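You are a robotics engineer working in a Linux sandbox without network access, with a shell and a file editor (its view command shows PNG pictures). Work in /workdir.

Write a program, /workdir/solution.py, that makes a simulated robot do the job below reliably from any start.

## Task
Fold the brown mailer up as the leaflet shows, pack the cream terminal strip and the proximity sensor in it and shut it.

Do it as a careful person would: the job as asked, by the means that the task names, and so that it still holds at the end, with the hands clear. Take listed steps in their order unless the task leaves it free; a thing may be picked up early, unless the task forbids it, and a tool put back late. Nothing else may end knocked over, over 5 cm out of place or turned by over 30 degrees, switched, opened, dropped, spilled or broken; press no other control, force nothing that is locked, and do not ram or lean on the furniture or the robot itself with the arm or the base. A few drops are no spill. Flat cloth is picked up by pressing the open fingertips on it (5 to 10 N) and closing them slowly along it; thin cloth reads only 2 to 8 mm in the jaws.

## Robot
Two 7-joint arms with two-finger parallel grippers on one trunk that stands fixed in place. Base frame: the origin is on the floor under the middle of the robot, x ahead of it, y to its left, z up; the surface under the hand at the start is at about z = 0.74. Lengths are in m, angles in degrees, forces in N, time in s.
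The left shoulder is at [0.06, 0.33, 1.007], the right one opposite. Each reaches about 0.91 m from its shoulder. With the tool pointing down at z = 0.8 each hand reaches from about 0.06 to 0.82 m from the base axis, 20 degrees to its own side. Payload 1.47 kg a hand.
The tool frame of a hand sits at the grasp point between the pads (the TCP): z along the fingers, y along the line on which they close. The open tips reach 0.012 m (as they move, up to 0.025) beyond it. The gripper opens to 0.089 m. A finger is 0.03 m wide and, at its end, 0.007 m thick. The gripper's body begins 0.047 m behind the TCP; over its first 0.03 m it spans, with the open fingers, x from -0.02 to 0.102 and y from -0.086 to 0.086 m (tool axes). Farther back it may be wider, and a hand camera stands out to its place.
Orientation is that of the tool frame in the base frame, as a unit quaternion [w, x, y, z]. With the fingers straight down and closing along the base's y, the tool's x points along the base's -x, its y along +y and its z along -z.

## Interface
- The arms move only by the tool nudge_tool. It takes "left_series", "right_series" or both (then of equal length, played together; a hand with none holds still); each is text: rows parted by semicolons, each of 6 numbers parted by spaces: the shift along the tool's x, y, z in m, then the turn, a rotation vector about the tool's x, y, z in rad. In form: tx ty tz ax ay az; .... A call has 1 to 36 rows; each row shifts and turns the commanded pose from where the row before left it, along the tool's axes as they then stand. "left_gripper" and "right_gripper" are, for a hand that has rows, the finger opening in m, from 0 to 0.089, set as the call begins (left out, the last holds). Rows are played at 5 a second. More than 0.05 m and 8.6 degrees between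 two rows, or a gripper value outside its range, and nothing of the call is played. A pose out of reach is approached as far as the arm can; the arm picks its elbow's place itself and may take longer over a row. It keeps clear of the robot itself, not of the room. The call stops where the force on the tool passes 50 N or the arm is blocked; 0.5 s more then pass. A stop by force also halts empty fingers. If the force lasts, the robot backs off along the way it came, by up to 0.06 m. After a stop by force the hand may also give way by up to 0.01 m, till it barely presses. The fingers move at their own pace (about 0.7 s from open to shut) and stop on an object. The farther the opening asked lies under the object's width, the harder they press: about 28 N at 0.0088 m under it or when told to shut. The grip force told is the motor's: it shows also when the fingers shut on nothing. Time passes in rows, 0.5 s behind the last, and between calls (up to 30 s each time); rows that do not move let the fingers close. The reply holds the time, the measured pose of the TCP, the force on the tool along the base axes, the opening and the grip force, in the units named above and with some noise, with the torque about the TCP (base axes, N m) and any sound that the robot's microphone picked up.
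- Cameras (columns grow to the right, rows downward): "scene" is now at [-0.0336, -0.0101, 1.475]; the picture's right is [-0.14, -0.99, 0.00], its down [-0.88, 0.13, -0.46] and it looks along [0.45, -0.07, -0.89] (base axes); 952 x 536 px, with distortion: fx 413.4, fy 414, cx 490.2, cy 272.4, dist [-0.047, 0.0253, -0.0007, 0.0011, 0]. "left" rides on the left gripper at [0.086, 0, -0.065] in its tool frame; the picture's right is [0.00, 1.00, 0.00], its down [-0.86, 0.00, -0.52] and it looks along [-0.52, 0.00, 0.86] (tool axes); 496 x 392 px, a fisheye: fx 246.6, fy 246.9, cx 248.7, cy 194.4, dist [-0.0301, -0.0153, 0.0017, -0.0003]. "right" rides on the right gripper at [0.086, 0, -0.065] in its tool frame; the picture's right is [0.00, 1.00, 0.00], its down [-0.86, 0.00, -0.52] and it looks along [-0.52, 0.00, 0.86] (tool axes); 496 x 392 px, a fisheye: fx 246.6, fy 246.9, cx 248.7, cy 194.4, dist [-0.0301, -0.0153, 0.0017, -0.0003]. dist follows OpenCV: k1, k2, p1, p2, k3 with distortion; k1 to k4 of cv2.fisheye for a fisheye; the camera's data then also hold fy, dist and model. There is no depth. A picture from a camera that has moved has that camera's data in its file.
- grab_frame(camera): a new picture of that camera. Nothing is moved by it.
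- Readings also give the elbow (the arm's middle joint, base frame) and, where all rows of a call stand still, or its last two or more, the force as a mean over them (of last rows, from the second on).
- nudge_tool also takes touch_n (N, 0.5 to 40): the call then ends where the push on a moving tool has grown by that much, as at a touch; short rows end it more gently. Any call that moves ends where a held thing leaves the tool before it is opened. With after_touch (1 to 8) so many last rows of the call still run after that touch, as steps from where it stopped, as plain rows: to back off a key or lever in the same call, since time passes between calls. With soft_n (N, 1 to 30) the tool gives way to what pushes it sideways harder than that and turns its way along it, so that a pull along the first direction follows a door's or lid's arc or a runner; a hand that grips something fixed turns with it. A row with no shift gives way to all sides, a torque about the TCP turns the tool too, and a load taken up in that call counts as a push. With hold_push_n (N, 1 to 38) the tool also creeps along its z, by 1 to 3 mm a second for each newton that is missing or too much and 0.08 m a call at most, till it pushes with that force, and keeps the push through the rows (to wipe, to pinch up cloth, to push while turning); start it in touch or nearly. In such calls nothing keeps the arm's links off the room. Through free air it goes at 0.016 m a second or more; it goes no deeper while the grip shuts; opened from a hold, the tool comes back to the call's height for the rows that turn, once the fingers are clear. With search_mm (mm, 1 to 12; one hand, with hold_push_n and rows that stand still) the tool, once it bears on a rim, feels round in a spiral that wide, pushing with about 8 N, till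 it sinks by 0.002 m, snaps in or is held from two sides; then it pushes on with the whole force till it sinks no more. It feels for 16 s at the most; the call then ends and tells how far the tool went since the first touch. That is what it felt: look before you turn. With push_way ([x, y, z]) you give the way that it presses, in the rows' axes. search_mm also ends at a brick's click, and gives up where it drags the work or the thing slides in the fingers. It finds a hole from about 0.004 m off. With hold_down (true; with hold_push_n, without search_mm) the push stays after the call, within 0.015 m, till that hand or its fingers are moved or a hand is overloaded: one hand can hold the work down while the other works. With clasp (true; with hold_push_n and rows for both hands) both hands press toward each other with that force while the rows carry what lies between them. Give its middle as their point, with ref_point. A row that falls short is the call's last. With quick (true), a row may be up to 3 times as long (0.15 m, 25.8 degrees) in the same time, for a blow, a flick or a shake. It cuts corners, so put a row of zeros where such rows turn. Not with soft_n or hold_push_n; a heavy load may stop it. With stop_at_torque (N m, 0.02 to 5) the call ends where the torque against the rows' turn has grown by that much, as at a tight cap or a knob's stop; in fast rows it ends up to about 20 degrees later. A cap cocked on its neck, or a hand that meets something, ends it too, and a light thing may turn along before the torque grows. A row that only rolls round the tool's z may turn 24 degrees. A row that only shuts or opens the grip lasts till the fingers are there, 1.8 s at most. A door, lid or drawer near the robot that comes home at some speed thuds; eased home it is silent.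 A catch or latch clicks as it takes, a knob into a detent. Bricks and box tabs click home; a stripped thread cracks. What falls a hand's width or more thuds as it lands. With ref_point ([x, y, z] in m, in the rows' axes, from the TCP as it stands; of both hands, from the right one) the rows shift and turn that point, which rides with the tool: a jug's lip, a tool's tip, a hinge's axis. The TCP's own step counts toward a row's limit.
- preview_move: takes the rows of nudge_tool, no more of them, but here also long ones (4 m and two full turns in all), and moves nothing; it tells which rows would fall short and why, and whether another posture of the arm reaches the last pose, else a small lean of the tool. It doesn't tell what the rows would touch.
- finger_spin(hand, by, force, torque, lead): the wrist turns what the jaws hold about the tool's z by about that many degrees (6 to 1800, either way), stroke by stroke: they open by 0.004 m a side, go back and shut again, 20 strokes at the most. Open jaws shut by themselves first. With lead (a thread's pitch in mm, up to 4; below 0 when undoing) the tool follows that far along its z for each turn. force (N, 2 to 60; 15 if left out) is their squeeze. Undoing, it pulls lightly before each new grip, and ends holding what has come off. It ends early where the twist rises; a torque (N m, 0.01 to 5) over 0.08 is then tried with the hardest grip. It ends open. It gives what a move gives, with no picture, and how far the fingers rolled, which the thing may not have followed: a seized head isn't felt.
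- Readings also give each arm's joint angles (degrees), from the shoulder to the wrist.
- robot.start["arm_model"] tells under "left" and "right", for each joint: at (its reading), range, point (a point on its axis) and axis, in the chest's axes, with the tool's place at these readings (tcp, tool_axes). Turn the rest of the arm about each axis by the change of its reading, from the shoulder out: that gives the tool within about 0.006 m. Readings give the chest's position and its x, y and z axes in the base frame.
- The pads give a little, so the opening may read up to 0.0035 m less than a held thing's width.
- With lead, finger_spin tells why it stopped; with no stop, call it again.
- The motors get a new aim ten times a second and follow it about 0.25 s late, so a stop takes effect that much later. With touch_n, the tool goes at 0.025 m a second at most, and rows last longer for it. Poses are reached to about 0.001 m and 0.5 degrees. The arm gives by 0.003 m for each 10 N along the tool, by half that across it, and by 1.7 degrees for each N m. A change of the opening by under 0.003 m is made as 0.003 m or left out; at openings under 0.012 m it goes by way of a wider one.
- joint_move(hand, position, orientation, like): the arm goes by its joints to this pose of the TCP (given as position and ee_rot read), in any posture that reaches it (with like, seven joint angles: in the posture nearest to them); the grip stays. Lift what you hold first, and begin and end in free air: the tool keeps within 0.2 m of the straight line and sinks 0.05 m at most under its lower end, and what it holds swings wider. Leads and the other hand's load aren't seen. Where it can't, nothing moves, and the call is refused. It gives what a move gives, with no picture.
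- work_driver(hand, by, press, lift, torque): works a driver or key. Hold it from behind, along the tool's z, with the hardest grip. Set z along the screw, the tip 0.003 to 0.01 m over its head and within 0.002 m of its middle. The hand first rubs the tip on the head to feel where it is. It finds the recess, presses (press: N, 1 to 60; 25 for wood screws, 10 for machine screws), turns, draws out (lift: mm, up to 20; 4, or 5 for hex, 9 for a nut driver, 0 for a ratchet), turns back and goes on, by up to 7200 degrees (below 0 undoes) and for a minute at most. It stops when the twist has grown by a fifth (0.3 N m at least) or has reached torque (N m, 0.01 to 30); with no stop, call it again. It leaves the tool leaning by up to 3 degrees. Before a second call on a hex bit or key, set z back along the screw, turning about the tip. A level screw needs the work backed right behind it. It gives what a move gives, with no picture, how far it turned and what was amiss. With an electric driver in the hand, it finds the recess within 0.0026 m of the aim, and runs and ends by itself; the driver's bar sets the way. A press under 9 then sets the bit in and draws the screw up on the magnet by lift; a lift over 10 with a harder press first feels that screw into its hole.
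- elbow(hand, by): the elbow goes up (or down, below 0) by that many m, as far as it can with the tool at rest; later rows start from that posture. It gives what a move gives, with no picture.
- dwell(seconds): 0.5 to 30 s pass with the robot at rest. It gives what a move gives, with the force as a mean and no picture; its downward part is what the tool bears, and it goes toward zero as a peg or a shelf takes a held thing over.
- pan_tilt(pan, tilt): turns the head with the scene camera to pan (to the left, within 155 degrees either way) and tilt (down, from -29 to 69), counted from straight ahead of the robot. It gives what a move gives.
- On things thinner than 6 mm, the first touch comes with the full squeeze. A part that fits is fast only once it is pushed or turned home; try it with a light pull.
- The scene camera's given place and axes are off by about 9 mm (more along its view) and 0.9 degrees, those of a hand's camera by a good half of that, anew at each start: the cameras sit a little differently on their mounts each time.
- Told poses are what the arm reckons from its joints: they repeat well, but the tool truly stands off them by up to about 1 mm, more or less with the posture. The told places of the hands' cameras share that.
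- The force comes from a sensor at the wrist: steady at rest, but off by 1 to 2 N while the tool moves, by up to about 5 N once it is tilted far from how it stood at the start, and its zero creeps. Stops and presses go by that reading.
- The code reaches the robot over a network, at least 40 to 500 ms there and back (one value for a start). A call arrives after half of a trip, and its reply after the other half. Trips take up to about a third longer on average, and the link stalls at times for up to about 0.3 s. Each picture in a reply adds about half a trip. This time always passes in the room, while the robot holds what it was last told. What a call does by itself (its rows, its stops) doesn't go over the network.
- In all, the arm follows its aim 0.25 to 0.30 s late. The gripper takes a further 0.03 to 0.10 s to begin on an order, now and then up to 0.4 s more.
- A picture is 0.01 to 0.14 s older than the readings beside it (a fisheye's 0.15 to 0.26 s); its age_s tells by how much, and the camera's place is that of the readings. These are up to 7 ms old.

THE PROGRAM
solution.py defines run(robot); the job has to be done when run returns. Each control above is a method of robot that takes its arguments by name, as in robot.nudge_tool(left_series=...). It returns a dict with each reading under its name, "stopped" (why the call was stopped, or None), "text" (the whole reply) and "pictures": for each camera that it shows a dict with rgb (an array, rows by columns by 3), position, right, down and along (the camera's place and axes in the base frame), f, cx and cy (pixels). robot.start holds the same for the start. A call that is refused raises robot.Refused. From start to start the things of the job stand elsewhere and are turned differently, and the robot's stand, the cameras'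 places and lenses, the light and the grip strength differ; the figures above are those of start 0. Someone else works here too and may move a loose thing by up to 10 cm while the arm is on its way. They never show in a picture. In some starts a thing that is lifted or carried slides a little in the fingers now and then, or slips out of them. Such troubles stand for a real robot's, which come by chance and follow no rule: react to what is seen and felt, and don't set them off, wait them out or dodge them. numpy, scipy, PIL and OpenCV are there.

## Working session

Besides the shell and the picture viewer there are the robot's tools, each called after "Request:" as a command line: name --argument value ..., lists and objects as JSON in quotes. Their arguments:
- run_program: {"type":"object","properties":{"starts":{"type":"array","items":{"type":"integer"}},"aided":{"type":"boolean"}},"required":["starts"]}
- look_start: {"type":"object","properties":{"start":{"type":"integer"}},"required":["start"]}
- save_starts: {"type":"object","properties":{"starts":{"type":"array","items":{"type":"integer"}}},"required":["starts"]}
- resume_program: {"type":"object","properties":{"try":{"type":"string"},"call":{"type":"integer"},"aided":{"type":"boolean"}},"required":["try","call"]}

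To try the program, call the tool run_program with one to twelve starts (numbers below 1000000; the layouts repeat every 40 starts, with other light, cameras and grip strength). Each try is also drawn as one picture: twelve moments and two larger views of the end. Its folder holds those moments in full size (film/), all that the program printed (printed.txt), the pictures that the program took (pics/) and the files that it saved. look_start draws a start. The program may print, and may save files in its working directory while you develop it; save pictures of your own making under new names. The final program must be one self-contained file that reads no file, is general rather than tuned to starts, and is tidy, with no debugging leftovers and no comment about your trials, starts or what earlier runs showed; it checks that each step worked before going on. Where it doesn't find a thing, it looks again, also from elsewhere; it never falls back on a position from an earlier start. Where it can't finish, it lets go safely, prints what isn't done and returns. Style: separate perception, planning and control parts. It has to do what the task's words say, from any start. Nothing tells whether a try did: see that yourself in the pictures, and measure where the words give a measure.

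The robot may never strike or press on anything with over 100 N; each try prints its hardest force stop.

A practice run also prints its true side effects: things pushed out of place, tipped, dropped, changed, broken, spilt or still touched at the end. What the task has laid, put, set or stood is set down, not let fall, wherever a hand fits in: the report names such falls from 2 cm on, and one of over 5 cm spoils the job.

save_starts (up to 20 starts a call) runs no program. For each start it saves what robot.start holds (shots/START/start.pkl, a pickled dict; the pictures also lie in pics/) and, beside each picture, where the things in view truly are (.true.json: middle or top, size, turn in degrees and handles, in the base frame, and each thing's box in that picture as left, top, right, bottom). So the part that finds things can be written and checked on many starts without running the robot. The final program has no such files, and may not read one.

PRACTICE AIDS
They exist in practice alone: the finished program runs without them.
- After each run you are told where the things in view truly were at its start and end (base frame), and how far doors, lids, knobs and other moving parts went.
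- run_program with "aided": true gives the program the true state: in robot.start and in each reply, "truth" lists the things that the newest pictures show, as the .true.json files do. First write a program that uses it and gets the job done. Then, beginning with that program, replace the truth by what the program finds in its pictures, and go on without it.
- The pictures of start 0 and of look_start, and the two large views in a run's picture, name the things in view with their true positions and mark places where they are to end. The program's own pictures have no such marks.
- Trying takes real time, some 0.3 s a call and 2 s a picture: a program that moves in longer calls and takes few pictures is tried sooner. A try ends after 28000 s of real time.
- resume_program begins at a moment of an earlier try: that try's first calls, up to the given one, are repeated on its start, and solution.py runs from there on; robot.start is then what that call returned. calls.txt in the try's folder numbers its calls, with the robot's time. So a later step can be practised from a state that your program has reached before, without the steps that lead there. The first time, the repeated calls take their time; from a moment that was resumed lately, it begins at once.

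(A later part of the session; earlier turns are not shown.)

```bash
cd /workdir; cat src/d_ways.py
```

```text
# ======================================================================================
# Planning: the ways of the tool, in the mailer's frame
#
# A way is a dict of legs, each a list of poses, in the order in which they are travelled.
# ======================================================================================

NEAR, OUTWARD, FAR, INWARD = 0, -90, 180, 90
NEAR_JAW = np.array([-1, 0, 0])
FINGER_END = np.array([(x, y, z) for x in (-15, 15) for y, z in ((0, 0), (4, 0), (7, -4))], float)
BACK_CREASE = np.array([HALF_DEPTH, 0, CARD / 2])
UPRIGHT = {"front": 90, "back": 90}
OVERBEND = 144
FULL_OPENING = 88.0


def aim(side, camera, lean=0.0, pitch=0.0):
    """Fingers down with the camera on the named side; the wrist leans outward and pitches toward the lid."""
    return rx(-side * lean) @ ry(pitch) @ rz(side * camera) @ np.diag([-1.0, 1.0, -1.0])


def finger_length(opening):
    """How far the fingertips, which swing on links, reach beyond the TCP."""
    return 24.5 + np.sqrt(55 ** 2 - (opening / 2 - 9) ** 2) - np.sqrt(55 ** 2 - 9 ** 2)


def tips_at(point, rotation, opening=0.0, jaw=(0, 0, 0)):
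    """The pose with the middle between the fingertips at a point, or else the tip that lies toward jaw."""
    offset = (0, np.sign(rotation[:, 1] @ jaw) * opening / 2, finger_length(opening))
    return pose_of(np.asarray(point) - rotation @ offset, rotation)


def pushing(panel, spot, folds, rotation, opening=0.0):
    """The pose in which the shut fingers, or the near one of the open, touch a spot on a panel's outside."""
    pose = panel_poses(folds)[panel]
    signs = [np.sign(rotation[:, 1] @ NEAR_JAW)] if opening else [-1, 1]
    corners = np.vstack([FINGER_END * (1, sign, 1) for sign in signs])
    sunk = (corners @ rotation.T @ pose[:3, 2]).max()
    return tips_at(apply(pose, (*spot, -sunk)), rotation, opening, NEAR_JAW)


def pinching(panel, spot, folds, rotation):
    """The pose that pinches a spot; the rotation is the tool's for the panel standing upright."""
    pose = panel_poses(folds)[panel]
    return tips_at(apply(pose, (*spot, CARD / 2)), pose[:3, :3] @ ry(90 * np.sign(spot[0])) @ rotation)


def ways_to_survey(side):
    """Three places from which a hand's camera sees the blank from different sides."""
    return [{f"view {camera}": [tips_at((0, side * 50, 240), aim(side, camera, 12), FULL_OPENING)] for camera in (25, 110, 195)}]


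def way_to_press(point, rotation):
    """Down with shut fingers on a point."""
    pose = tips_at(point, rotation)
    pose = shifted(pose, (0, 0, abs(rotation[2, :2]) @ (15, 4)))
    return {"approach": [shifted(pose, (0, 0, 60)), shifted(pose, (0, 0, 12))], "touch": [shifted(pose, (0, 0, -6))],
            "leave": [shifted(pose, (0, 0, 60))]}


def ways_to_hold_back_wall(side):
    return [way_to_press((98, side * 8, CARD), aim(side, FAR, lean, pitch)) for pitch, lean in ((16, 25), (10, 25), (6, 35))]


def ways_to_hold_outer_wall(side):
    return [way_to_press((0, side * 143, CARD), aim(side, OUTWARD, 30))]


def ways_to_hold_wall_top(side):
    return [way_to_press((-32, side * 87.5, SIDE_HEIGHT), aim(side, FAR, 45))]


LIFT_OPENING, SCOOP_OPENING = 40, 70
LIFT_ANGLES = (0, 10, 24, 38, 52)
LIFT_RETURN, RAISED = 36, 88
DRAWN_BACK = (-25, 0, 0)
UNHELD = "lay"


def front_edge(tilt):
    """The middle of the front wall's free edge when the floor is tilted up about the back crease."""
    return apply(about(BACK_CREASE, ry(tilt)), (-FRONT_EDGE, 0, CARD / 2))


def front_pinch(side, camera, tilt, wall, lean=15):
    """The pinch on the front wall, which stands at the angle wall while the floor is tilted."""
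    pose = pinching("front", (-HALF_DEPTH - 31, side * 27), {"front": wall - tilt}, aim(side, camera, lean))
    return about(BACK_CREASE, ry(tilt)) @ pose


def way_to_drag(side, camera, goal):
    """Drags the mailer by its upright front wall to the pose goal and overbends that wall there."""
    def pinch(wall):
        return goal @ front_pinch(side, camera, 0, wall)

    laid = shifted(front_pinch(side, camera, 0, RAISED), DRAWN_BACK)
    return {"drag": [shifted(pose, (0, 0, 3)) for pose in (laid, pinch(RAISED))] + [pinch(RAISED)],
            "bend": [pinch(wall) for wall in span(RAISED, OVERBEND, 4)],
            "ease": [pinch(wall) for wall in span(OVERBEND, 87, 4)],
            "leave": [shifted(pinch(87), (-4, 0, 60))]}


def ways_to_lift(side, goal):
    """Lifts the front edge by friction, gets a pad behind it, pinches the wall and rocks the floor down."""
    def way(camera):
        def pad(x, z):
            return tips_at((x, side * 27, z), aim(side, camera, pitch=-5), LIFT_OPENING, NEAR_JAW)

        def rub(tilt):
            return shifted(pad(-FRONT_EDGE, 0), front_edge(tilt) - front_edge(0))

        def scoop(tilt):
            rotation = aim(side, camera, pitch=-15)
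            point = front_edge(tilt) + (-2, side * 27, 0) + (12 + tilt / 4.5) * rotation[:, 2]
            return tips_at(point, rotation, SCOOP_OPENING, NEAR_JAW)

        legs = {"approach": [pad(-108, 60), pad(-108, 12)], "touch": [pad(-108, -3)],
                "seat": [pad(-108, 8), pad(-125, 8), pad(-125, 0), pad(-FRONT_EDGE - 1, 0)]}
        for low, high in zip(LIFT_ANGLES, LIFT_ANGLES[1:]):
            legs[f"lift {high}"] = [rub(tilt) for tilt in np.linspace(low, high, 11)[1:]]
        behind = shifted(scoop(10), (-14, 0, 0))
        return {**legs,
                "lower": [rub(tilt) for tilt in span(LIFT_ANGLES[-1], LIFT_RETURN, 2)],
                "free": [shifted(rub(LIFT_RETURN), (-45, 0, 5))],
                "scoop": [shifted(behind, (0, 0, 80)), behind] + [scoop(tilt) for tilt in span(7, 74, 3)],
                "pinch": [front_pinch(side, camera, RAISED, RAISED, 0)],
                "rock": [front_pinch(side, camera, tilt, RAISED, (RAISED - tilt) * 15 / (RAISED - 45)) for tilt in span(RAISED, 45, 3)],
                UNHELD: [shifted(front_pinch(side, camera, tilt, RAISED), DRAWN_BACK) for tilt in range(45, -1, -3)],
                **way_to_drag(side, camera, goal)}

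    return [way(OUTWARD), way(INWARD)]


def ways_to_bend_back_wall(side, rest):
    """Hooks behind the tuck's edge, brings the lid upright, slides down behind it and overbends the wall."""
    def way(camera, lean, swing):
        def hook(angle):
            edge = BACK_CREASE + ry(-angle) @ (TUCK_EDGE - HALF_DEPTH, side * 35, 0)
            rotation = ry(max(0, angle - 70) / 2) @ rz(side * swing * np.clip((85 - angle) / 40, 0, 1)) @ aim(side, camera, lean)
            return tips_at(edge + (8 + abs(rotation[0, :2]) @ (15, 5), 0, -26), rotation)

        def push(angle, radius, pitch):
            return pushing("back", (HALF_DEPTH + radius, side * 10), {"back": angle}, ry(pitch) @ aim(side, camera, lean))

        first = hook(rest - 7)
        return {"approach": [shifted(first, (-40, side * 140, 70)), shifted(first, (0, side * 110, 15)), first],
                "raise": [hook(angle) for angle in span(rest - 7, 100, 3)] + [push(105, 180, 15), push(106, 52, 15)],
                "bend": [push(angle, 52, 15 - (angle - 106) / 2) for angle in span(106, OVERBEND, 3)],
                "ease": [push(angle, 52, 15 - (angle - 106) / 2) for angle in span(OVERBEND, 106, 4)]
                + [push(106, 190, 15)] + [shifted(hook(angle), (0, 0, -8)) for angle in span(106, 70, 4)],
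                "leave": [shifted(hook(70), (5, 0, 60))]}

    return [way(camera, lean, swing) for lean, swing in ((20, 0), (35, 22)) for camera in (OUTWARD, INWARD)]


def ways_to_pinch_front(side, wall):
    def pinch(angle, radius):
        return pinching("front", (-HALF_DEPTH - radius, side * 27), {"front": angle}, aim(side, OUTWARD, 20))

    return [{"approach": [pinch(wall, 110), pinch(wall, 30)], "set": [pinch(89.5, 29.5)], "leave": [pinch(87, 110)]}]


def ways_to_pinch_tuck(side, wall):
    """Straddles the tuck's edge, draws the leaning lid upright and pinches the tuck."""
    def straddle(angle, radius, pitch=0):
        point = BACK_CREASE + ry(-angle) @ (radius, side * 40, 0)
        return tips_at(point, aim(side, OUTWARD, 20, pitch))

    over = shifted(straddle(wall, 200, -5), (5, 0, 0))
    return [{"approach": [shifted(over, (0, 0, 55)), over] + [straddle(angle, 195) for angle in span(wall, 89, 3)],
             "set": [straddle(92, 193, -2)], "leave": [straddle(88, 262)]}]


def ways_to_fold_ears(side, folds):
    def way(camera):
        legs = {}
        for wall, end in (("back", 1), ("front", -1)):
            ear = f"{NAME[side]} {wall} ear"
            swing = (15 if end > 0 else 0) if camera == NEAR else (0 if end > 0 else -12)
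            rotation = rz(side * swing) @ aim(side, camera, 55)

            def push(angle):
                return pushing(ear, (end * (HALF_DEPTH + 26), side * (EAR_Y + 30)), {**folds, ear: angle}, rotation)

            outside = (0, side * 55, 22)
            legs[f"bend {wall}"] = [shifted(push(-20), outside)] + [push(angle) for angle in span(-26, 148, 6)]
            legs[f"ease {wall}"] = [push(angle) for angle in span(148, 70, 8)] + [shifted(push(70), outside)]
        return legs

    return [way(NEAR), way(FAR)]


def rolled(side, pose, angle):
    """A hand's pose once it has tipped the mailer, about the crease on its own side, by an angle."""
    return shifted(about(np.array([0, side * 95.0, CARD / 2]), rx(-side * angle)) @ pose, (0, 0, min(angle / 4, 1.5)))


TIPPED = 13
ROLL_IN = ((60, 41, 52, 18), (55, 44, 46, 15), (49, 48, 40, 12), (42, 54, 33, 9), (35, 61, 27.5, 6),
           (29, 67, 24, 3), (23, 72.5, 23.5, 0), (17, 78.5, 24.5, 0), (4, 87.8, 26.5, 0))


def ways_to_roll_in(side):
    """Raises a side wall from below, rolls its inner wall in between the jaws and presses it home."""
    def way(camera, x, pitch):
        def tip(y, z, lean, opening=0):
            rotation = aim(side, camera, lean, pitch)
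            return tips_at((x, side * y, z), rotation, opening, (0, -side, 0))

        def top(z):
            return shifted(tip(89.8, z, 0), (-x - 15, 0, -15 * cos_sin(pitch)[1]))

        return {"approach": [tip(255, 100, 55), tip(255, 48, 55)],
                "under": [tip(196, 44, 55), tip(192, 52, 55)],
                "raise": [tip(172, 77, 55), tip(140, 98, 50)],
                "over": [tip(y, z, lean, 60) for y, z, lean in ((142, 98, 50), (97, 110, 42), (68, 104, 34), (50, 88, 27), (42, 68, 20))],
                "roll": [tip(y, z, lean, opening) for opening, y, z, lean in ROLL_IN],
                "clear": [tip(89.8, 88, 0), top(80)], "press": [top(58)], "leave": [top(110)]}

    return [way(NEAR, -5, -10), way(FAR, -20, -20)]


def ways_to_scan(side):
    """Two places from which a hand's camera sees the table beside the mailer."""
    return [{f"view {y}": [tips_at((0, side * y, 270), aim(side, OUTWARD), FULL_OPENING)] for y in (330, 200)}]


PICK_OPENING = 58


def ways_to_pack(side, part, foot):
    """Takes a part that lies at the pose foot, by either end foremost, and lays it on its side of the floor."""
    def way(end):
        grasp = tips_at((0, 0, 5.5), aim(side, NEAR, pitch=-12), part.width)
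        take = foot @ pose_of((part.grip_at, 0, 0), rz(90 - 90 * end)) @ grasp
        lay = shifted(grasp, (4 + end * part.grip_at, part.side * 23, CARD))
        beside = shifted(lay, (-15, side * max(230, min(side * foot[1, 3], 300)) - lay[1, 3], 84))
        return {"hover": [shifted(take, (0, 0, 115))], "take": [shifted(take, (0, 0, 30)), take],
                "lift": [shifted(take, (0, 0, 87))], "bring": [beside], "carry": [shifted(lay, (-6, 0, 84))],
                "lower": [shifted(lay, (-3, 0, 45)), shifted(lay, (0, 0, 14))], "touch": [shifted(lay, (0, 0, -5))],
                "leave": [shifted(lay, (-3, 0, 40)), shifted(lay, (-15, 0, 110))],
                "inspect": [tips_at(point, aim(side, NEAR, pitch=-12)) for point in ((-15, 0, 255), (95, 0, 255))]}

    def camera_clear(way):
        x, y, _ = apply(way["take"][-1], (95, 0, -70))
        return abs(x - HALF_DEPTH) > 50 or abs(y) > 175

    ways = [way(1), way(-1)]
    return [way for way in ways if camera_clear(way)] or ways


WING_OPENING = 56
WING_SQUEEZE = ((36, 50), (24, 52), (15, 53))


def ways_to_fold_wing(side):
    """Sweeps a wing round with the near finger and squeezes it against the lid."""
    rotation, wing = aim(side, INWARD, 78), f"{NAME[side]} wing"

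    def push(angle):
        return pushing(wing, (178, side * (WING_Y + 40)), {**UPRIGHT, wing: angle}, rotation, WING_OPENING)

    def jaws(x, y, opening):
        return tips_at((x, side * y, 123 + (y - 48) / 5), rotation, opening)

    return [{"bend": [shifted(push(-20), (0, side * 45, 10))] + [push(angle) for angle in span(-25, 135, 5)],
             "squeeze": [jaws(x, 48, opening) for opening, x in WING_SQUEEZE],
             "leave": [jaws(50, 50, 24), jaws(50, 110, 24), jaws(55, 160, 24)]}]


def ways_to_fold_tuck(side, folds):
    def pinch(angle, y=50, lying=UPRIGHT):
        return pinching("tuck", (TUCK_CREASE + 44, side * y), {**lying, "tuck": angle}, aim(side, OUTWARD, 86))

    return [{"approach": [pinch(0, 130, folds), pinch(0, 50, folds)], "set": [shifted(pinch(0), (0, 0, -1))],
             "bend": [pinch(angle) for angle in span(0, 122, 4)],
             "ease": [pinch(angle) for angle in span(122, 74, 4)], "leave": [pinch(74, 140)]}]


STRADDLE_OPENING, TUCKED_IN = 50, 69


def ways_to_lower_lid(side):
    """Straddles the corner of lid and tuck, bends the tuck in and lowers the lid till the tuck is inside."""
    def way(lean):
        def push(lid, tuck, pitch, radius=43):
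            rotation = ry(pitch) @ aim(side, OUTWARD, lean)
            return pushing("tuck", (TUCK_CREASE + radius, side * 25), {**UPRIGHT, "lid": lid, "tuck": tuck},
                           rotation, STRADDLE_OPENING)

        last = push(TUCKED_IN, 114, 25 - 0.9 * TUCKED_IN, 38)
        return {"approach": [shifted(push(0, 55, 10), (0, 0, 50)), push(0, 55, 10)],
                "bend": [push(0, tuck, 10 + 0.6 * max(0, tuck - 90)) for tuck in span(55, 114, 4)],
                "lower": [push(lid, 114, 25 - 0.9 * lid, 43 - max(0, lid - 64)) for lid in span(0, TUCKED_IN, 2.5)],
                "leave": [shifted(last, (-10, 0, 10)), shifted(last, (-48, side * 20, 75))]}

    return [way(0), way(15)]


def way_to_press_lid(side):
    def push(lid):
        rotation = ry(90 - lid) @ aim(side, FAR, 30)
        return pushing("lid", (TUCK_CREASE - 15, side * 50), {**UPRIGHT, "lid": lid}, rotation)

    return {"approach": [tips_at((-32, side * 115, 105), aim(side, FAR, 45)),
                         tips_at((-30, side * 110, 135), aim(side, FAR, 30)), push(54)],
            "take over": [push(lid) for lid in span(54, 74, 2)], "press": [push(lid) for lid in span(74, 96, 2)],
            "leave": [shifted(push(90), (0, 0, 50))]}
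```

```bash
cd /workdir; cat src/g_job.py
```

```text
# ======================================================================================
# The job
# ======================================================================================

TRIES = 3
SET_TIME = 12
WORST_COST = 25


def holds_card(opening):
    return CARD - 1.6 < opening < CARD + 2.5


def holds(part, opening):
    return part.width - 12 < opening < part.width + 4


class Job:
    """The steps of the leaflet, each checked before the next begins."""

    def __init__(self, robot):
        self.rig, self.sight, self.planner = Rig(robot), Sight(), Planner(robot.start)
        self.mailer = self.table = self.holder = None
        self.loose, self.packed = (), {}

    # ---- Looking

    def look(self, camera):
        if camera != "scene":
            self.rig.wait(0.5)
        return self.sight.view(camera, self.rig.picture(camera))

    def find_mailer(self, hands=()):
        """Looks where the mailer is now and how far its loose creases are bent; gives how far it has moved."""
        sight, before = self.sight, self.mailer
        views = [self.look(camera) for camera in ("scene", *(NAME[side] for side in hands))]
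        mailer = sight.fit(views, before, creases=self.loose)
        if sight.agreement(views[0], mailer) < 0.85:
            rough = sight.search(views[0], sight.search(views[0], before, range(-48, 49, 6)), range(-6, 7, 3))
            mailer = max(mailer, sight.fit(views, rough, creases=self.loose), key=lambda guess: sight.agreement(views[0], guess))
        if sight.agreement(views[0], mailer) < 0.6:
            raise Failed("the mailer is not seen in the shape that it should have")
        self.mailer = mailer
        distance, angle = gap(before.frame, mailer.frame)
        return distance + 2 * angle

    def expect(self, folds):
        self.mailer = self.mailer.folded(folds)

    # ---- Going out and coming home

    def options(self, side, ways, frame, others=None, beside=None):
        """A hand's options; beside are the ways of the other hand, if that is to work while this one holds."""
        joints, other = self.rig.joints(side), self.rig.joints(-side)
        options = self.planner.options(side, ways, frame, joints, {None: other, **(others or {})})
        return self.planner.making_room(side, options, beside, frame, other) if beside else options

    def swing(self, side, joints):
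        """Changes an arm's posture, in stages so short that the tool strays little."""
        start = self.rig.joints(side)
        poses, postures, _ = self.planner.stages(side, start, joints[None], 1 + int(abs(joints - start)[:6].max() / 70))
        for pose, posture in zip(poses[1:], postures[1:]):
            self.rig.swing(side, pose, posture)

    def set_out(self, side, ways, opening, frame=None, **planning):
        """Chooses a way and swings the arm, at home, into the posture for it."""
        frame = self.mailer.frame if frame is None else frame
        trouble = "no posture suits its way"
        for option in self.options(side, ways, frame, **planning)[:4]:
            if option.cost < WORST_COST:
                try:
                    self.swing(side, option.at_home)
                except Failed as failure:
                    trouble = failure
                    continue
                self.rig.grip(side, opening)
                return Trip(self.rig, side, option.way, frame)
        raise Failed(f"the {NAME[side]} hand cannot set out: {trouble}")

    def go_home(self, side):
        self.rig.settle(side)
        self.rig.move(side, [self.planner.home(side, self.rig.pose(side)[:3, :3])], step=40, turn_step=8)

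    def let_go(self, trip, opening=None):
        if opening:
            trip.grip(opening)
        self.rig.settle(trip.side)
        trip.go("leave")
        self.go_home(trip.side)

    def better_hand(self, working, holding):
        """The hand that had better work while the other holds; both kinds of ways are made for a given side."""
        return min(NAME, key=lambda side: least_cost(self.options(-side, holding(-side), self.mailer.frame, beside=working(side))))

    def approach(self, side, make_ways, opening, beside):
        """Brings a hand up to the loose mailer, and starts afresh if that has been moved meanwhile."""
        for _ in range(TRIES):
            trip = self.set_out(side, make_ways(), opening, beside=beside())
            self.rig.move(side, trip.poses("approach")[:1], step=35)
            if self.find_mailer() < 12:
                trip.frame = self.mailer.frame
                trip.go("approach")
                return trip
            self.go_home(side)
            self.find_mailer()
        raise Failed("the mailer does not lie still")

    def hold_down(self, side, make_ways, force, leeway, beside):
        for _ in range(TRIES):
            trip = self.approach(side, make_ways, 0, beside)
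            height = trip.touch("touch", 3)
            if height is not None and height < 11:
                self.rig.press_down(side, force)
                if self.find_mailer() < leeway:
                    return trip
            self.let_go(trip)
            self.find_mailer()
        raise Failed(f"the {NAME[side]} hand does not get the mailer under its fingers")

    def pinch(self, side, make_ways, opening, beside):
        for _ in range(TRIES):
            trip = self.approach(side, make_ways, opening, beside)
            if holds_card(trip.grip(0)):
                trip.go("set", step=10, turn_step=3)
                return trip
            self.let_go(trip, opening)
            self.find_mailer()
        raise Failed(f"the {NAME[side]} hand does not get the card between its fingers")

    def pinch_front(self, side, beside):
        trip = self.pinch(side, lambda: ways_to_pinch_front(side, self.mailer.folds["front"]), 36, beside)
        self.expect({"front": 89.5})
        self.find_mailer()
        return trip

    # ---- The steps

    def survey(self):
        """Finds the blank and, from several sides, how the cameras sit."""
        rig, sight = self.rig, self.sight
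        for side in NAME:
            pose = rig.pose(side)
            rig.move(side, [shifted(pose, (0, 0, max(0, TABLE_Z + 300 - pose[2, 3])))], FULL_OPENING)
            self.go_home(side)
        for pan, tilt in ((0, 58), (-25, 55), (25, 55), (0, 40)):
            rig.call("pan_tilt", pan=pan, tilt=tilt)
            view = self.look("scene")
            self.mailer = sight.fit([view], sight.search(view, Mailer(450, 0, 0), range(-75, 76, 3)), 30)
            if sight.agreement(view, self.mailer) > 0.6:
                break
        else:
            raise Failed("the blank is not found")
        self.planner.middle = self.mailer.y
        self.planner.room = sight.survey_table(view, self.mailer).ends
        for side in NAME:
            self.go_home(side)

        for _ in range(TRIES):
            views = [self.look("scene")]
            for side in NAME:
                trip = self.set_out(side, ways_to_survey(side), FULL_OPENING, pose_of((min(self.mailer.x + 20, 520), self.mailer.y, TABLE_Z)))
                for leg in trip.way:
                    trip.go(leg, step=45, turn_step=8)
                    views.append(self.look(NAME[side]))
                self.go_home(side)
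            views.append(self.look("scene"))
            mailer = sight.fit(views, self.mailer, 30, calibrate=True, reaches=(24, 12, 6, 3, 2))
            if min(sight.agreement(view, mailer) for view in views) > 0.85:
                self.mailer, self.table = mailer, sight.survey_table(views[-1], mailer)
                return
            sight.mounts = Sight().mounts
            self.find_mailer()
        raise Failed("the pictures of the blank do not agree")

    def lift_front_edge(self, trip):
        """Rubs the front edge up with one fingertip, which presses toward the held back crease."""
        rig, side = self.rig, trip.side
        trip.go("approach", grip=LIFT_OPENING)
        rig.wait(0.5)
        zero = rig.force(side)
        height = trip.touch("touch", 2)
        if height is None or height > 12:
            return False
        frame, trip.frame = trip.frame, shifted(trip.frame, (0, 0, height - 2 * CARD))

        def rub(poses, tilt, force):
            way = frame[:3, :3] @ ry(tilt) @ (1, 0, 0)
            rig.push(side, poses, max(1, force - zero @ way), way)

        for _ in range(TRIES):
            trip.go("seat", step=4)
            rub([rig.aims[side]] * 5, 0, 5.5)
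            if (rig.force(side) - zero)[2] < 4:
                break
            rig.settle(side)
            trip.frame = shifted(trip.frame, (0, 0, -0.6))
        for low, high in zip(LIFT_ANGLES, LIFT_ANGLES[1:]):
            rub(trip.poses(f"lift {high}"), (low + high) / 2 + 4, 5)
        rub(trip.poses("lower"), (LIFT_ANGLES[-1] + LIFT_RETURN) / 2 + 2, 3)
        rig.settle(side)
        trip.go("free")
        trip.frame = frame
        return True

    def raise_front_wall(self):
        rig, goal = self.rig, choose_work_place(self.table, self.mailer)

        def lifts(side):
            return ways_to_lift(side, np.linalg.solve(self.mailer.frame, goal.frame))

        side = self.better_hand(lifts, ways_to_hold_back_wall)
        parked = rig.joints(-side)
        for _ in range(TRIES):
            holder = self.hold_down(-side, lambda: ways_to_hold_back_wall(-side), 25, 6, lambda: lifts(side))
            trip = self.set_out(side, lifts(side), LIFT_OPENING, others={UNHELD: parked})
            if self.lift_front_edge(trip):
                trip.go("scoop", grip=SCOOP_OPENING, step=15)
                trip.go("pinch", step=6, turn_step=3)
                if holds_card(trip.grip(0)):
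                    break
                trip.grip(SCOOP_OPENING)
            rig.move(side, [shifted(rig.aims[side], (0, 0, 60))])
            self.go_home(side)
            self.let_go(holder)
            self.find_mailer()
        else:
            raise Failed("the front edge does not come up")
        rig.wait(SET_TIME)
        trip.go("rock")
        self.let_go(holder)
        trip.go(UNHELD)
        trip.go("drag", step=10, turn_step=3)
        trip.go("bend")
        rig.wait(SET_TIME)
        trip.go("ease")
        self.planner.middle = goal.y
        self.let_go(trip, 30)
        self.go_home(-side)
        self.mailer, self.loose = goal.folded({"front": 85, "back": 40}), ("back",)
        self.find_mailer([side])

    def raise_back_wall(self):
        def bends(side):
            return ways_to_bend_back_wall(side, self.mailer.folds["back"])

        side = self.better_hand(bends, ways_to_hold_outer_wall)
        holder = self.hold_down(-side, lambda: ways_to_hold_outer_wall(-side), 20, 14, lambda: bends(side))
        for _ in range(TRIES):
            trip = self.set_out(side, bends(side), 0)
            trip.go("approach")
            trip.go("raise", step=10)
            trip.go("bend")
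            self.rig.wait(SET_TIME)
            trip.go("ease", step=12)
            self.let_go(trip)
            self.expect({"back": 80})
            self.find_mailer([side])
            if self.mailer.folds["back"] > 62:
                self.let_go(holder)
                return
        raise Failed("the back wall does not stay up")

    def fold_ear(self, trip, wall):
        """Overbends an ear and tells whether it was felt to push back."""
        rig, side = self.rig, trip.side
        rig.move(side, trip.poses(f"bend {wall}")[:1], step=30)
        trip.go(f"bend {wall}", step=12)
        rig.wait(SET_TIME)
        bent = rig.force(side)
        trip.go(f"ease {wall}")
        rig.wait(1)
        return 0.4 < np.linalg.norm(bent - rig.force(side)) < 8

    def fold_ears(self, side):
        """Folds in the two ears on one side while the other hand holds the front wall; gives that hold."""
        holder = self.pinch_front(-side, lambda: ways_to_fold_ears(side, self.mailer.folds))
        walls = ["back", "front"]
        for _ in range(TRIES):
            trip = self.set_out(side, ways_to_fold_ears(side, self.mailer.folds), 0)
            walls = [wall for wall in walls if not self.fold_ear(trip, wall)]
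            self.go_home(side)
            self.expect({f"{NAME[side]} {wall} ear": 83 for wall in ("back", "front") if wall not in walls})
            self.find_mailer()
            if not walls:
                return holder
        raise Failed(f"the {NAME[side]} {walls[0]} ear does not fold")

    def roll_in(self, side, holder):
        """Raises a side wall and rolls its inner wall in till its tabs click home."""
        rig, level = self.rig, self.rig.aims[holder.side]
        trip = self.set_out(side, ways_to_roll_in(side), 0)

        def tip_mailer(angles):
            pose = np.linalg.solve(trip.frame, level)
            rig.move(holder.side, [trip.frame @ rolled(holder.side, pose, angle) for angle in angles])

        tip_mailer(span(0, TIPPED, 1.5))
        trip.go("approach", step=30)
        trip.go("under", step=10)
        tip_mailer(span(TIPPED, 0, 1.5))
        trip.go("raise", step=8)
        rig.move(side, trip.poses("over")[:1], ROLL_IN[0][0])
        trip.go("over", step=6)
        rig.wait(10)
        clicks = rig.clicks
        for (opening, *_), pose in zip(ROLL_IN, trip.poses("roll")):
            rig.move(side, [pose], opening, step=4)
        for _ in range(TRIES):
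            trip.grip(18)
            if trip.grip(4) < 10.5:
                break
        trip.grip(22)
        rig.move(side, trip.poses("clear")[:1])
        trip.go("clear", grip=0)
        trip.touch("press", 20)
        self.let_go(trip)
        name = NAME[side]
        self.expect({f"{name} outer": 90, f"{name} top": 85, f"{name} inner": 94, "front": 89, "back": 89,
                     f"{name} front ear": 90, f"{name} back ear": 90})
        if rig.clicks == clicks:
            raise Failed(f"the {name} side wall does not click home")

    def fold_sides(self):
        near = LEFT if self.mailer.y >= 0 else RIGHT
        self.let_go(self.fold_ears(-near), 36)
        self.expect({"front": 85})
        former = self.fold_ears(near)
        holder = self.pinch(near, lambda: ways_to_pinch_tuck(near, self.mailer.folds["back"]), 70, lambda: ways_to_roll_in(-near))
        self.let_go(former, 36)
        self.expect({"front": 85, "back": 91})
        self.find_mailer()
        self.roll_in(-near, holder)
        self.let_go(holder, 50)
        self.loose = ("lid",)
        holder = self.pinch_front(-near, lambda: ways_to_roll_in(near))
        self.roll_in(near, holder)
        self.let_go(holder, 36)
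        self.find_mailer()

    def find_part(self, part):
        """Looks for a part on the table, first with the head and then with the hands."""
        foot = self.sight.part_on_table(self.look("scene"), part, self.mailer, WITHIN_REACH)
        for side in (part.side, -part.side):
            if foot is None:
                trip = self.set_out(side, ways_to_scan(side), FULL_OPENING)
                for leg in trip.way:
                    if foot is None:
                        trip.go(leg, step=40)
                        around = Plan.around(self.rig.pose(side)[:, 3], 340, 2.0)
                        foot = self.sight.part_on_table(self.look(NAME[side]), part, self.mailer, around)
                self.go_home(side)
        return foot

    def pick_up(self, part, foot):
        """Takes a part off the table; gives the trip that it is on, or None if it was not got."""
        rig = self.rig
        side = LEFT if foot[1, 3] > self.mailer.y else RIGHT
        trip = self.set_out(side, ways_to_pack(side, part, np.linalg.solve(self.mailer.frame, foot)), PICK_OPENING)
        trip.go("hover", step=30)
        seen = self.sight.part_on_table(self.look(NAME[side]), part, self.mailer, Plan.around(foot[:, 3], 120, 1.0))
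        if seen is not None:
            trip.way = min(ways_to_pack(side, part, np.linalg.solve(trip.frame, seen)),
                           key=lambda way: gap(trip.frame @ way["hover"][0], rig.aims[side])[1])
            if sum(gap(trip.poses("hover")[0], rig.aims[side])) < 40:
                rig.move(side, trip.poses("take")[:1])
                self.look(NAME[side])
                if not rig.touch(side, trip.poses("take")[1:], 8, step=5) and holds(part, trip.grip(0)):
                    return trip
                trip.grip(PICK_OPENING)
                trip.go("hover")
        self.go_home(side)
        return None

    def lay_in(self, part, trip):
        """Carries a part into the mailer and sets it down there, unless it is lost on the way."""
        rig, side = self.rig, trip.side
        for leg in ("lift", "bring", "carry", "lower"):
            if leg == "carry":
                self.find_mailer()
                trip.frame = self.mailer.frame
            if rig.play(side, densify(rig.aims[side], trip.poses(leg), 14, 6)) or not holds(part, rig.opening(side)):
                rig.move(side, [shifted(rig.aims[side], (0, 0, max(0, TABLE_Z + 130 - rig.aims[side][2, 3])))])
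                return False
            self.look(NAME[side])
        trip.touch("touch", 3)
        trip.grip(rig.opening(side) + 9)
        trip.go("leave", step=12)
        self.look(NAME[side])
        return True

    def pack(self):
        for part in PARTS:
            for _ in range(2 * TRIES):
                self.find_mailer()
                foot = self.find_part(part)
                if foot is None:
                    raise Failed(f"the {part.name} is not found")
                trip = self.pick_up(part, foot)
                if trip:
                    laid = self.lay_in(part, trip)
                    trip.go("inspect", grip=FULL_OPENING, step=30)
                    self.look(NAME[trip.side])
                    self.go_home(trip.side)
                    if laid:
                        break
            else:
                raise Failed(f"the {part.name} does not get into the mailer")

    def fold_wing(self, side):
        """Folds a wing against the lid and keeps it squeezed there."""
        rig = self.rig
        trip = self.set_out(side, ways_to_fold_wing(side), WING_OPENING)
        rig.move(side, trip.poses("bend")[:1], step=30)
        trip.go("bend", step=12)
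        for (opening, _), pose in zip(WING_SQUEEZE, trip.poses("squeeze")):
            rig.move(side, [pose], opening, step=5)
        self.expect({f"{NAME[side]} wing": 170})
        return trip

    def leave_wing(self, trip):
        self.let_go(trip, 24)
        self.expect({f"{NAME[trip.side]} wing": 103})

    def fold_flaps(self):
        """Folds the wings and the tuck; one hand always keeps the mailer in its place."""
        self.find_mailer()
        near = self.better_hand(ways_to_lower_lid, ways_to_hold_wall_top)
        tuck = self.pinch(near, lambda: ways_to_fold_tuck(near, self.mailer.folds), 44, lambda: ways_to_fold_wing(-near))
        self.expect({**UPRIGHT, "lid": 0})
        self.find_mailer()
        first = self.fold_wing(-near)
        tuck.go("bend")
        self.rig.wait(SET_TIME)
        tuck.go("ease")
        self.let_go(tuck, 30)
        self.expect({"tuck": 70})
        second = self.fold_wing(near)
        self.leave_wing(first)
        self.holder = self.hold_down(-near, lambda: ways_to_hold_wall_top(-near), 12, 6, lambda: ways_to_lower_lid(near))
        self.leave_wing(second)

    def shut(self):
        rig, holder = self.rig, self.holder
        side = -holder.side
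        self.find_mailer()
        trip = self.set_out(side, ways_to_lower_lid(side), STRADDLE_OPENING)
        trip.go("approach")
        trip.go("bend", step=8)
        trip.go("lower", step=8)
        presser = Trip(rig, -side, way_to_press_lid(-side), trip.frame)
        rig.settle(-side)
        rig.move(-side, [shifted(rig.aims[-side], (0, 0, 15))])
        presser.go("approach")
        presser.go("take over", step=4)
        self.let_go(trip, STRADDLE_OPENING + 12)
        presser.touch("press", 10)
        rig.wait(SET_TIME)
        self.let_go(presser)
        self.expect({"lid": 90, "tuck": 90, "left wing": 90, "right wing": 90})
        self.find_mailer([-side])

    def give_up(self):
        pass


def run(robot):
    job = Job(robot)
    steps = [("find the blank", job.survey), ("fold the front wall up", job.raise_front_wall),
             ("fold the back wall up", job.raise_back_wall), ("fold the ears and the side walls in", job.fold_sides),
             ("pack the parts", job.pack), ("fold the wings and the tuck", job.fold_flaps), ("shut the lid", job.shut)]
    for number, (_, step) in enumerate(steps):
        try:
            step()
        except Failed as failure:
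            job.give_up()
            print(f"Stopped: {failure}. Not done: {'; '.join(what for what, _ in steps[number:])}.")
            return
    print("The mailer is folded, packed and shut.")
```

```bash
cd /workdir; cat src/c_perception.py
```

```text
# ======================================================================================
# Perception
# ======================================================================================

CARD_TINT, TABLE_TINT = 0.18, 0.065
MOUNT_ERROR = {"scene": (6.0, 0.6), "left": (3.5, 0.35), "right": (3.5, 0.35)}


class View:
    """One picture with the camera that took it. Its tint is zero for the blue table and grows toward brown."""

    def __init__(self, camera, picture):
        self.camera = camera
        self.lens = {key: picture[key] for key in ("f", "fy", "cx", "cy", "dist", "model")}
        self.told = pose_of(1000 * np.asarray(picture["position"]),
                            np.column_stack([picture["right"], picture["down"], picture["along"]]))
        self.rgb = cv2.GaussianBlur(np.asarray(picture["rgb"], np.float32), (0, 0), 0.7)
        self.warmth = self.rgb[..., 0] - self.rgb[..., 2]
        self.tint = self.warmth / (self.rgb.sum(axis=2) + 12)

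    def table(self):
        """Where the picture shows the table, in the light or in the shade."""
        blue, light = self.tint < TABLE_TINT, self.rgb[..., 2]
        return blue & (light > 0.45 * np.median(light[blue])) if blue.any() else blue

    def place(self, mount):
        """The camera's pose once the error of its mount (shift, turn) is put right."""
        return self.told @ pose_of(mount[:3], Rotation.from_rotvec(np.radians(mount[3:6])).as_matrix())

    def project(self, points, mount):
        """Pixels of points; those outside the lens's field go far off the picture."""
        pose, k = self.place(mount), self.lens["dist"]
        x, y, z = np.moveaxis((points - pose[:3, 3]) @ pose[:3, :3], -1, 0)
        radius = np.hypot(x, y) + 1e-9
        angle = np.arctan2(radius, z)
        if self.lens["model"] == "fisheye":
            a2 = np.minimum(angle, 1.4) ** 2
            scale = angle * (1 + a2 * (k[0] + a2 * (k[1] + a2 * (k[2] + a2 * k[3])))) / radius
            u, v = x * scale, y * scale
        else:
            a, b = np.array([x, y]) * np.tan(np.minimum(angle, 1.1)) / radius
            r2 = a * a + b * b
            scale = 1 + r2 * (k[0] + r2 * (k[1] + r2 * k[4]))
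            u = a * scale + 2 * k[2] * a * b + k[3] * (r2 + 2 * a * a)
            v = b * scale + k[2] * (r2 + 2 * b * b) + 2 * k[3] * a * b
        return np.stack([u * self.lens["f"] + self.lens["cx"], v * self.lens["fy"] + self.lens["cy"]], axis=-1)


def sample(image, pixels):
    """An image's values at a two-dimensional array of pixels, zero off the image."""
    return cv2.remap(image, pixels.astype(np.float32), None, cv2.INTER_LINEAR)


@dataclass(frozen=True)
class Plan:
    """A level grid over the table, to see pictures from above."""
    x: float
    y: float
    rows: int
    columns: int
    cell: float

    @classmethod
    def around(cls, point, reach, cell):
        count = 2 * int(reach / cell) + 1
        return cls(point[0] - count // 2 * cell, point[1] - count // 2 * cell, count, count, cell)

    def points(self, height):
        rows, columns = np.mgrid[:self.rows, :self.columns]
        return np.dstack([*self.place(rows, columns), np.full(rows.shape, TABLE_Z + height)])

    def place(self, row, column):
        return self.x + row * self.cell, self.y + column * self.cell

    def pixels(self, points):
        return ((np.asarray(points)[..., :2] - (self.x, self.y)) / self.cell)[..., ::-1]


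WORKSPACE = Plan(0, -760, 270, 380, 4.0)
WITHIN_REACH = Plan(130, -720, 280, 576, 2.5)


def fill(shape, loops, zoom=1):
    mask = np.zeros((shape[0] * zoom, shape[1] * zoom), np.uint8)
    for loop in loops:
        cv2.fillPoly(mask, [np.round(16 * (zoom * (loop + 0.5) - 0.5)).astype(np.int32)], 1, shift=4)
    return mask


def disc(radius):
    return cv2.getStructuringElement(cv2.MORPH_ELLIPSE, (2 * radius + 1,) * 2)


def match_part(image, plan, part, looks):
    """Where a part's looks best fit an image on a plan: the score (1 at best), x, y and the yaw."""
    half = int(round((part.length / 2 + 14) / plan.cell))
    x, y = np.mgrid[-half:half + 1, -half:half + 1] * plan.cell

    def match(yaw):
        c, s = cos_sin(yaw)
        along, across = c * x + s * y, abs(c * y - s * x)
        template = sum(value * ((first <= along) & (along < last) & (across < width / 2)) for first, last, width, value in looks)
        template = cv2.GaussianBlur(template.astype(np.float32), (0, 0), 1.5 / plan.cell)
        near = ((abs(along) < part.length / 2 + 12) & (across < part.width / 2 + 12)).astype(np.float32)
        template = (template - template[near > 0].mean()) * near
        sums, squares, products = (cv2.filter2D(values, -1, kernel)[half:-half, half:-half]
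                                   for values, kernel in ((image, near), (image ** 2, near), (image, template)))
        _, score, _, (column, row) = cv2.minMaxLoc(2 * products / (squares - sums ** 2 / near.sum() + (template ** 2).sum()))
        return score, *plan.place(row + half, column + half), yaw

    rough = max(match(yaw) for yaw in range(0, 360, 10))[3]
    return max(match(yaw) for yaw in rough + np.arange(-7.5, 8, 1.5))


@dataclass(frozen=True)
class Table:
    """The table's near edge, its two ends, and points on the low and the tall things that lie on it."""
    edge: float
    ends: tuple
    low: np.ndarray
    tall: np.ndarray


class Sight:
    """Finds things against the table, and learns from the mailer's outline how the cameras sit."""

    def __init__(self):
        self.mounts = {camera: np.zeros(7) for camera in MOUNT_ERROR}
        self.casts = {}

    def view(self, camera, picture):
        """A camera's first picture has to show some of the table: it tells that camera's colour cast."""
        view = View(camera, picture)
        if camera not in self.casts:
            light = view.rgb.sum(axis=2)
            self.casts[camera] = np.percentile(cv2.blur(view.tint, (5, 5))[light > 0.6 * np.median(light)], 3)
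        view.tint -= self.casts[camera]
        return view

    def from_above(self, view, image, plan=WORKSPACE, height=CARD):
        return sample(image, view.project(plan.points(height), self.mounts[view.camera]))

    def shadow(self, view, mailer, plan):
        """The part of the table that the mailer hides from a camera."""
        eye = view.place(self.mounts[view.camera])[:3, 3]
        loops = [eye + (rim - eye) * (eye[2] - TABLE_Z) / np.maximum(eye[2] - rim[:, 2:], 20) for rim in mailer.rims((0,))]
        return fill((plan.rows, plan.columns), [plan.pixels(loop) for loop in loops])

    def search(self, view, mailer, turns):
        """The mailer's rough place anywhere on the table, folded as given and turned by one of these angles."""
        half, cell = 110, WORKSPACE.cell
        evidence = self.from_above(view, (view.tint > CARD_TINT).astype(np.float32) - view.table())
        evidence = cv2.copyMakeBorder(evidence, half, half, half, half, cv2.BORDER_CONSTANT)
        patch = Plan.around((mailer.x, mailer.y), half * cell, cell)
        found = []
        for yaw in mailer.yaw + np.asarray(turns):
            inside = self.shadow(view, replace(mailer, yaw=yaw), patch)
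            template = (2.0 * inside - cv2.dilate(inside, disc(5))).astype(np.float32)
            _, score, _, (column, row) = cv2.minMaxLoc(cv2.matchTemplate(evidence, template, cv2.TM_CCORR))
            found.append((score / abs(template).sum(), *WORKSPACE.place(row, column), yaw))
        return Mailer(*max(found)[1:], mailer.folds)

    def agreement(self, view, mailer):
        """Of what is seen along the mailer's outline, the share that is card inside and table outside."""
        inside = fill(view.tint.shape, [view.project(rim, self.mounts[view.camera]) for rim in mailer.rims()])
        inside = cv2.morphologyEx(inside, cv2.MORPH_CLOSE, disc(2))
        inner = cv2.erode(inside, disc(2)) > cv2.erode(inside, disc(5))
        outer = cv2.dilate(inside, disc(5)) > cv2.dilate(inside, disc(2))
        card, table = view.tint > CARD_TINT, view.table()
        right, wrong = card[inner].sum() + table[outer].sum(), table[inner].sum() + card[outer].sum()
        return right / max(right + wrong, 0.3 * (inner.sum() + outer.sum()), 1)

    def bare_table(self, view):
        """Two masks over the workspace: where the bare table is seen, and the table's whole top."""
        light = self.from_above(view, view.rgb[..., 2], height=0)
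        bare = (self.from_above(view, view.tint, height=0) < TABLE_TINT) & (light > 0)
        lit = (bare & (light > 0.7 * np.median(light[bare]))).astype(np.uint8)
        _, labels, stats, _ = cv2.connectedComponentsWithStats(cv2.morphologyEx(lit, cv2.MORPH_OPEN, disc(6)))
        areas = stats[1:, cv2.CC_STAT_AREA]
        if not len(areas):
            raise Failed("the table is not in sight")
        large = np.isin(labels, 1 + np.flatnonzero(areas > areas.max() / 8))
        return bare, fill(bare.shape, [cv2.convexHull(cv2.findNonZero(large.astype(np.uint8)))[:, 0]])

    def survey_table(self, view, mailer):
        bare, top = self.bare_table(view)
        things = (cv2.erode(top, disc(3)) > bare) & ~cv2.dilate(self.shadow(view, mailer, WORKSPACE), disc(3)).astype(bool)
        things = cv2.morphologyEx(things.astype(np.uint8), cv2.MORPH_OPEN, np.ones((2, 2)))
        _, labels, stats, _ = cv2.connectedComponentsWithStats(things)
        tall = stats[labels, cv2.CC_STAT_AREA] * WORKSPACE.cell ** 2 > 5000
        x, y = WORKSPACE.place(*np.nonzero(top))
        return Table(x[abs(y - mailer.y) < 150].min(), (y.min(), y.max()),
                     *(np.column_stack(WORKSPACE.place(*np.nonzero(things & kind))) for kind in (~tall, tall)))

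    def part_on_table(self, view, part, mailer, plan):
        """The pose of a part's foot on the table, told by its tints, or None."""
        tint = self.from_above(view, np.minimum(view.tint, 0.45), plan, part.height / 2)
        tint[cv2.dilate(self.shadow(view, mailer, plan), disc(int(10 / plan.cell))) > 0] = 0
        score, x, y, yaw = match_part(tint, plan, part, part.looks)
        return pose_of((x, y, TABLE_Z), rz(yaw)) if score > 0.78 else None

    def part_in_mailer(self, view, part, mailer, packed):
        """The pose of a part's foot on the mailer's floor, or None. There, in the shade, its grain tells it."""
        plan = Plan.around((mailer.x, mailer.y), 110, 1.0)
        light = np.log(self.from_above(view, view.rgb.sum(axis=2), plan, CARD + part.height / 2) + 12)
        grain = abs(cv2.GaussianBlur(light, (0, 0), 1) - cv2.GaussianBlur(light, (0, 0), 4))
        free = within(plan.points(0), mailer.frame, HALF_DEPTH - 5, WING_Y - 5)
        for other, foot in packed.items():
            free &= ~within(plan.points(0), mailer.frame @ foot, other.length / 2 + 5, other.width / 2 + 5)
        grain = cv2.GaussianBlur(np.minimum(grain, 0.06) * free, (0, 0), 3)
        score, x, y, yaw = match_part(grain, plan, part, [(-part.length / 2, part.length / 2, part.width, 0.04)])
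        return pose_of((x, y, TABLE_Z + CARD), rz(yaw)) if score > 0.3 else None

    def match_outline(self, view, mailer, reach):
        """Pairs points of the mailer's outline with the nearest step from card to table in a picture.

        Gives the points' numbers, the pixels found and the outward normals there.
        """
        loops = [view.project(rim, self.mounts[view.camera]) for rim in mailer.rims()]
        zoom = 3
        mask = cv2.morphologyEx(fill(view.tint.shape, loops, zoom), cv2.MORPH_CLOSE, disc(2 * zoom)).astype(np.float32)
        pixels = np.vstack(loops)
        along = np.vstack([np.roll(loop, -1, axis=0) - np.roll(loop, 1, axis=0) for loop in loops])
        normals = along[:, ::-1] * (1, -1) / (np.linalg.norm(along, axis=1, keepdims=True) + 1e-9)

        def beside(offsets):
            return pixels[:, None] + normals[:, None] * np.asarray(offsets)[:, None]

        covered = sample(mask, zoom * (beside([-4, -2, -0.6, 0.6, 2, 4]) + 0.5) - 0.5) > 0.5
        outward = covered[:, 1:3].all(axis=1) & ~covered[:, 3:].any(axis=1)
        inward = covered[:, 3:5].all(axis=1) & ~covered[:, :3].any(axis=1)
        in_picture = ((pixels > 4) & (pixels < np.array(view.tint.shape[::-1]) - 5)).all(axis=1)
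        normals[inward] *= -1
        numbers = np.flatnonzero((outward | inward) & in_picture)
        pixels, normals = pixels[numbers], normals[numbers]
        if not len(numbers):
            return numbers, pixels, normals

        offsets = np.arange(-reach - 3, reach + 3.1, 0.5)
        tint, warmth = sample(view.tint, beside(offsets)), sample(view.warmth, beside(offsets))
        before, after = slice(0, -11), slice(11, None)
        middle = (warmth[:, before] + warmth[:, after]) / 2
        first, second = warmth[:, 5:-6] - middle, warmth[:, 6:-5] - middle
        steps = (tint[:, before] > CARD_TINT) & (tint[:, after] < TABLE_TINT) & (first >= 0) & (second < 0)
        places = offsets[5:-6] + 0.5 * first / np.maximum(first - second, 1e-6)
        nearest = np.where(steps, abs(places), np.inf).argmin(axis=1)
        rows = np.arange(len(numbers))
        found = steps[rows, nearest]
        hits = pixels + normals * places[rows, nearest][:, None]
        return numbers[found], hits[found], normals[found]

    def fit(self, views, mailer, slack=10.0, creases=(), calibrate=False, reaches=(16, 8, 4, 2)):
        """Fits the mailer's place, the named creases and, if asked, the cameras' mounts to pictures."""
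        cameras = sorted({view.camera for view in views}) if calibrate else []
        prior = np.r_[mailer.x, mailer.y, mailer.yaw, [mailer.folds.get(name, 0) for name in creases], np.zeros(7 * len(cameras))]
        spread = np.concatenate([[slack, slack, slack / 2], np.full(len(creases), 10.0)]
                                + [np.r_[np.repeat(MOUNT_ERROR[camera], 3), 0.5] for camera in cameras])

        def unpack(values):
            mounts = dict(zip(cameras, values[3 + len(creases):].reshape(-1, 7)))
            return Mailer(*values[:3], {**mailer.folds, **dict(zip(creases, values[3:]))}), {**self.mounts, **mounts}

        def misses(values, matches):
            guess, mounts = unpack(values)
            points = np.vstack(guess.rims())
            return [((view.project(points[numbers], mounts[view.camera]) - hits) * normals).sum(axis=1) + mounts[view.camera][6]
                    for view, (numbers, hits, normals) in zip(views, matches)]

        values = prior.copy()
        for reach in reaches:
            matches = [self.match_outline(view, unpack(values)[0], reach) for view in views]
            for _ in range(3):
                weights = 0.5 / np.sqrt(1 + (np.concatenate(misses(values, matches)) / (reach / 4)) ** 2)
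                values = least_squares(lambda v: np.r_[weights * np.concatenate(misses(v, matches)), (v - prior) / spread],
                                       values, method="lm", x_scale=spread, max_nfev=2 * len(values) + 4).x
            self.mounts = unpack(values)[1]
        return unpack(values)[0]
```

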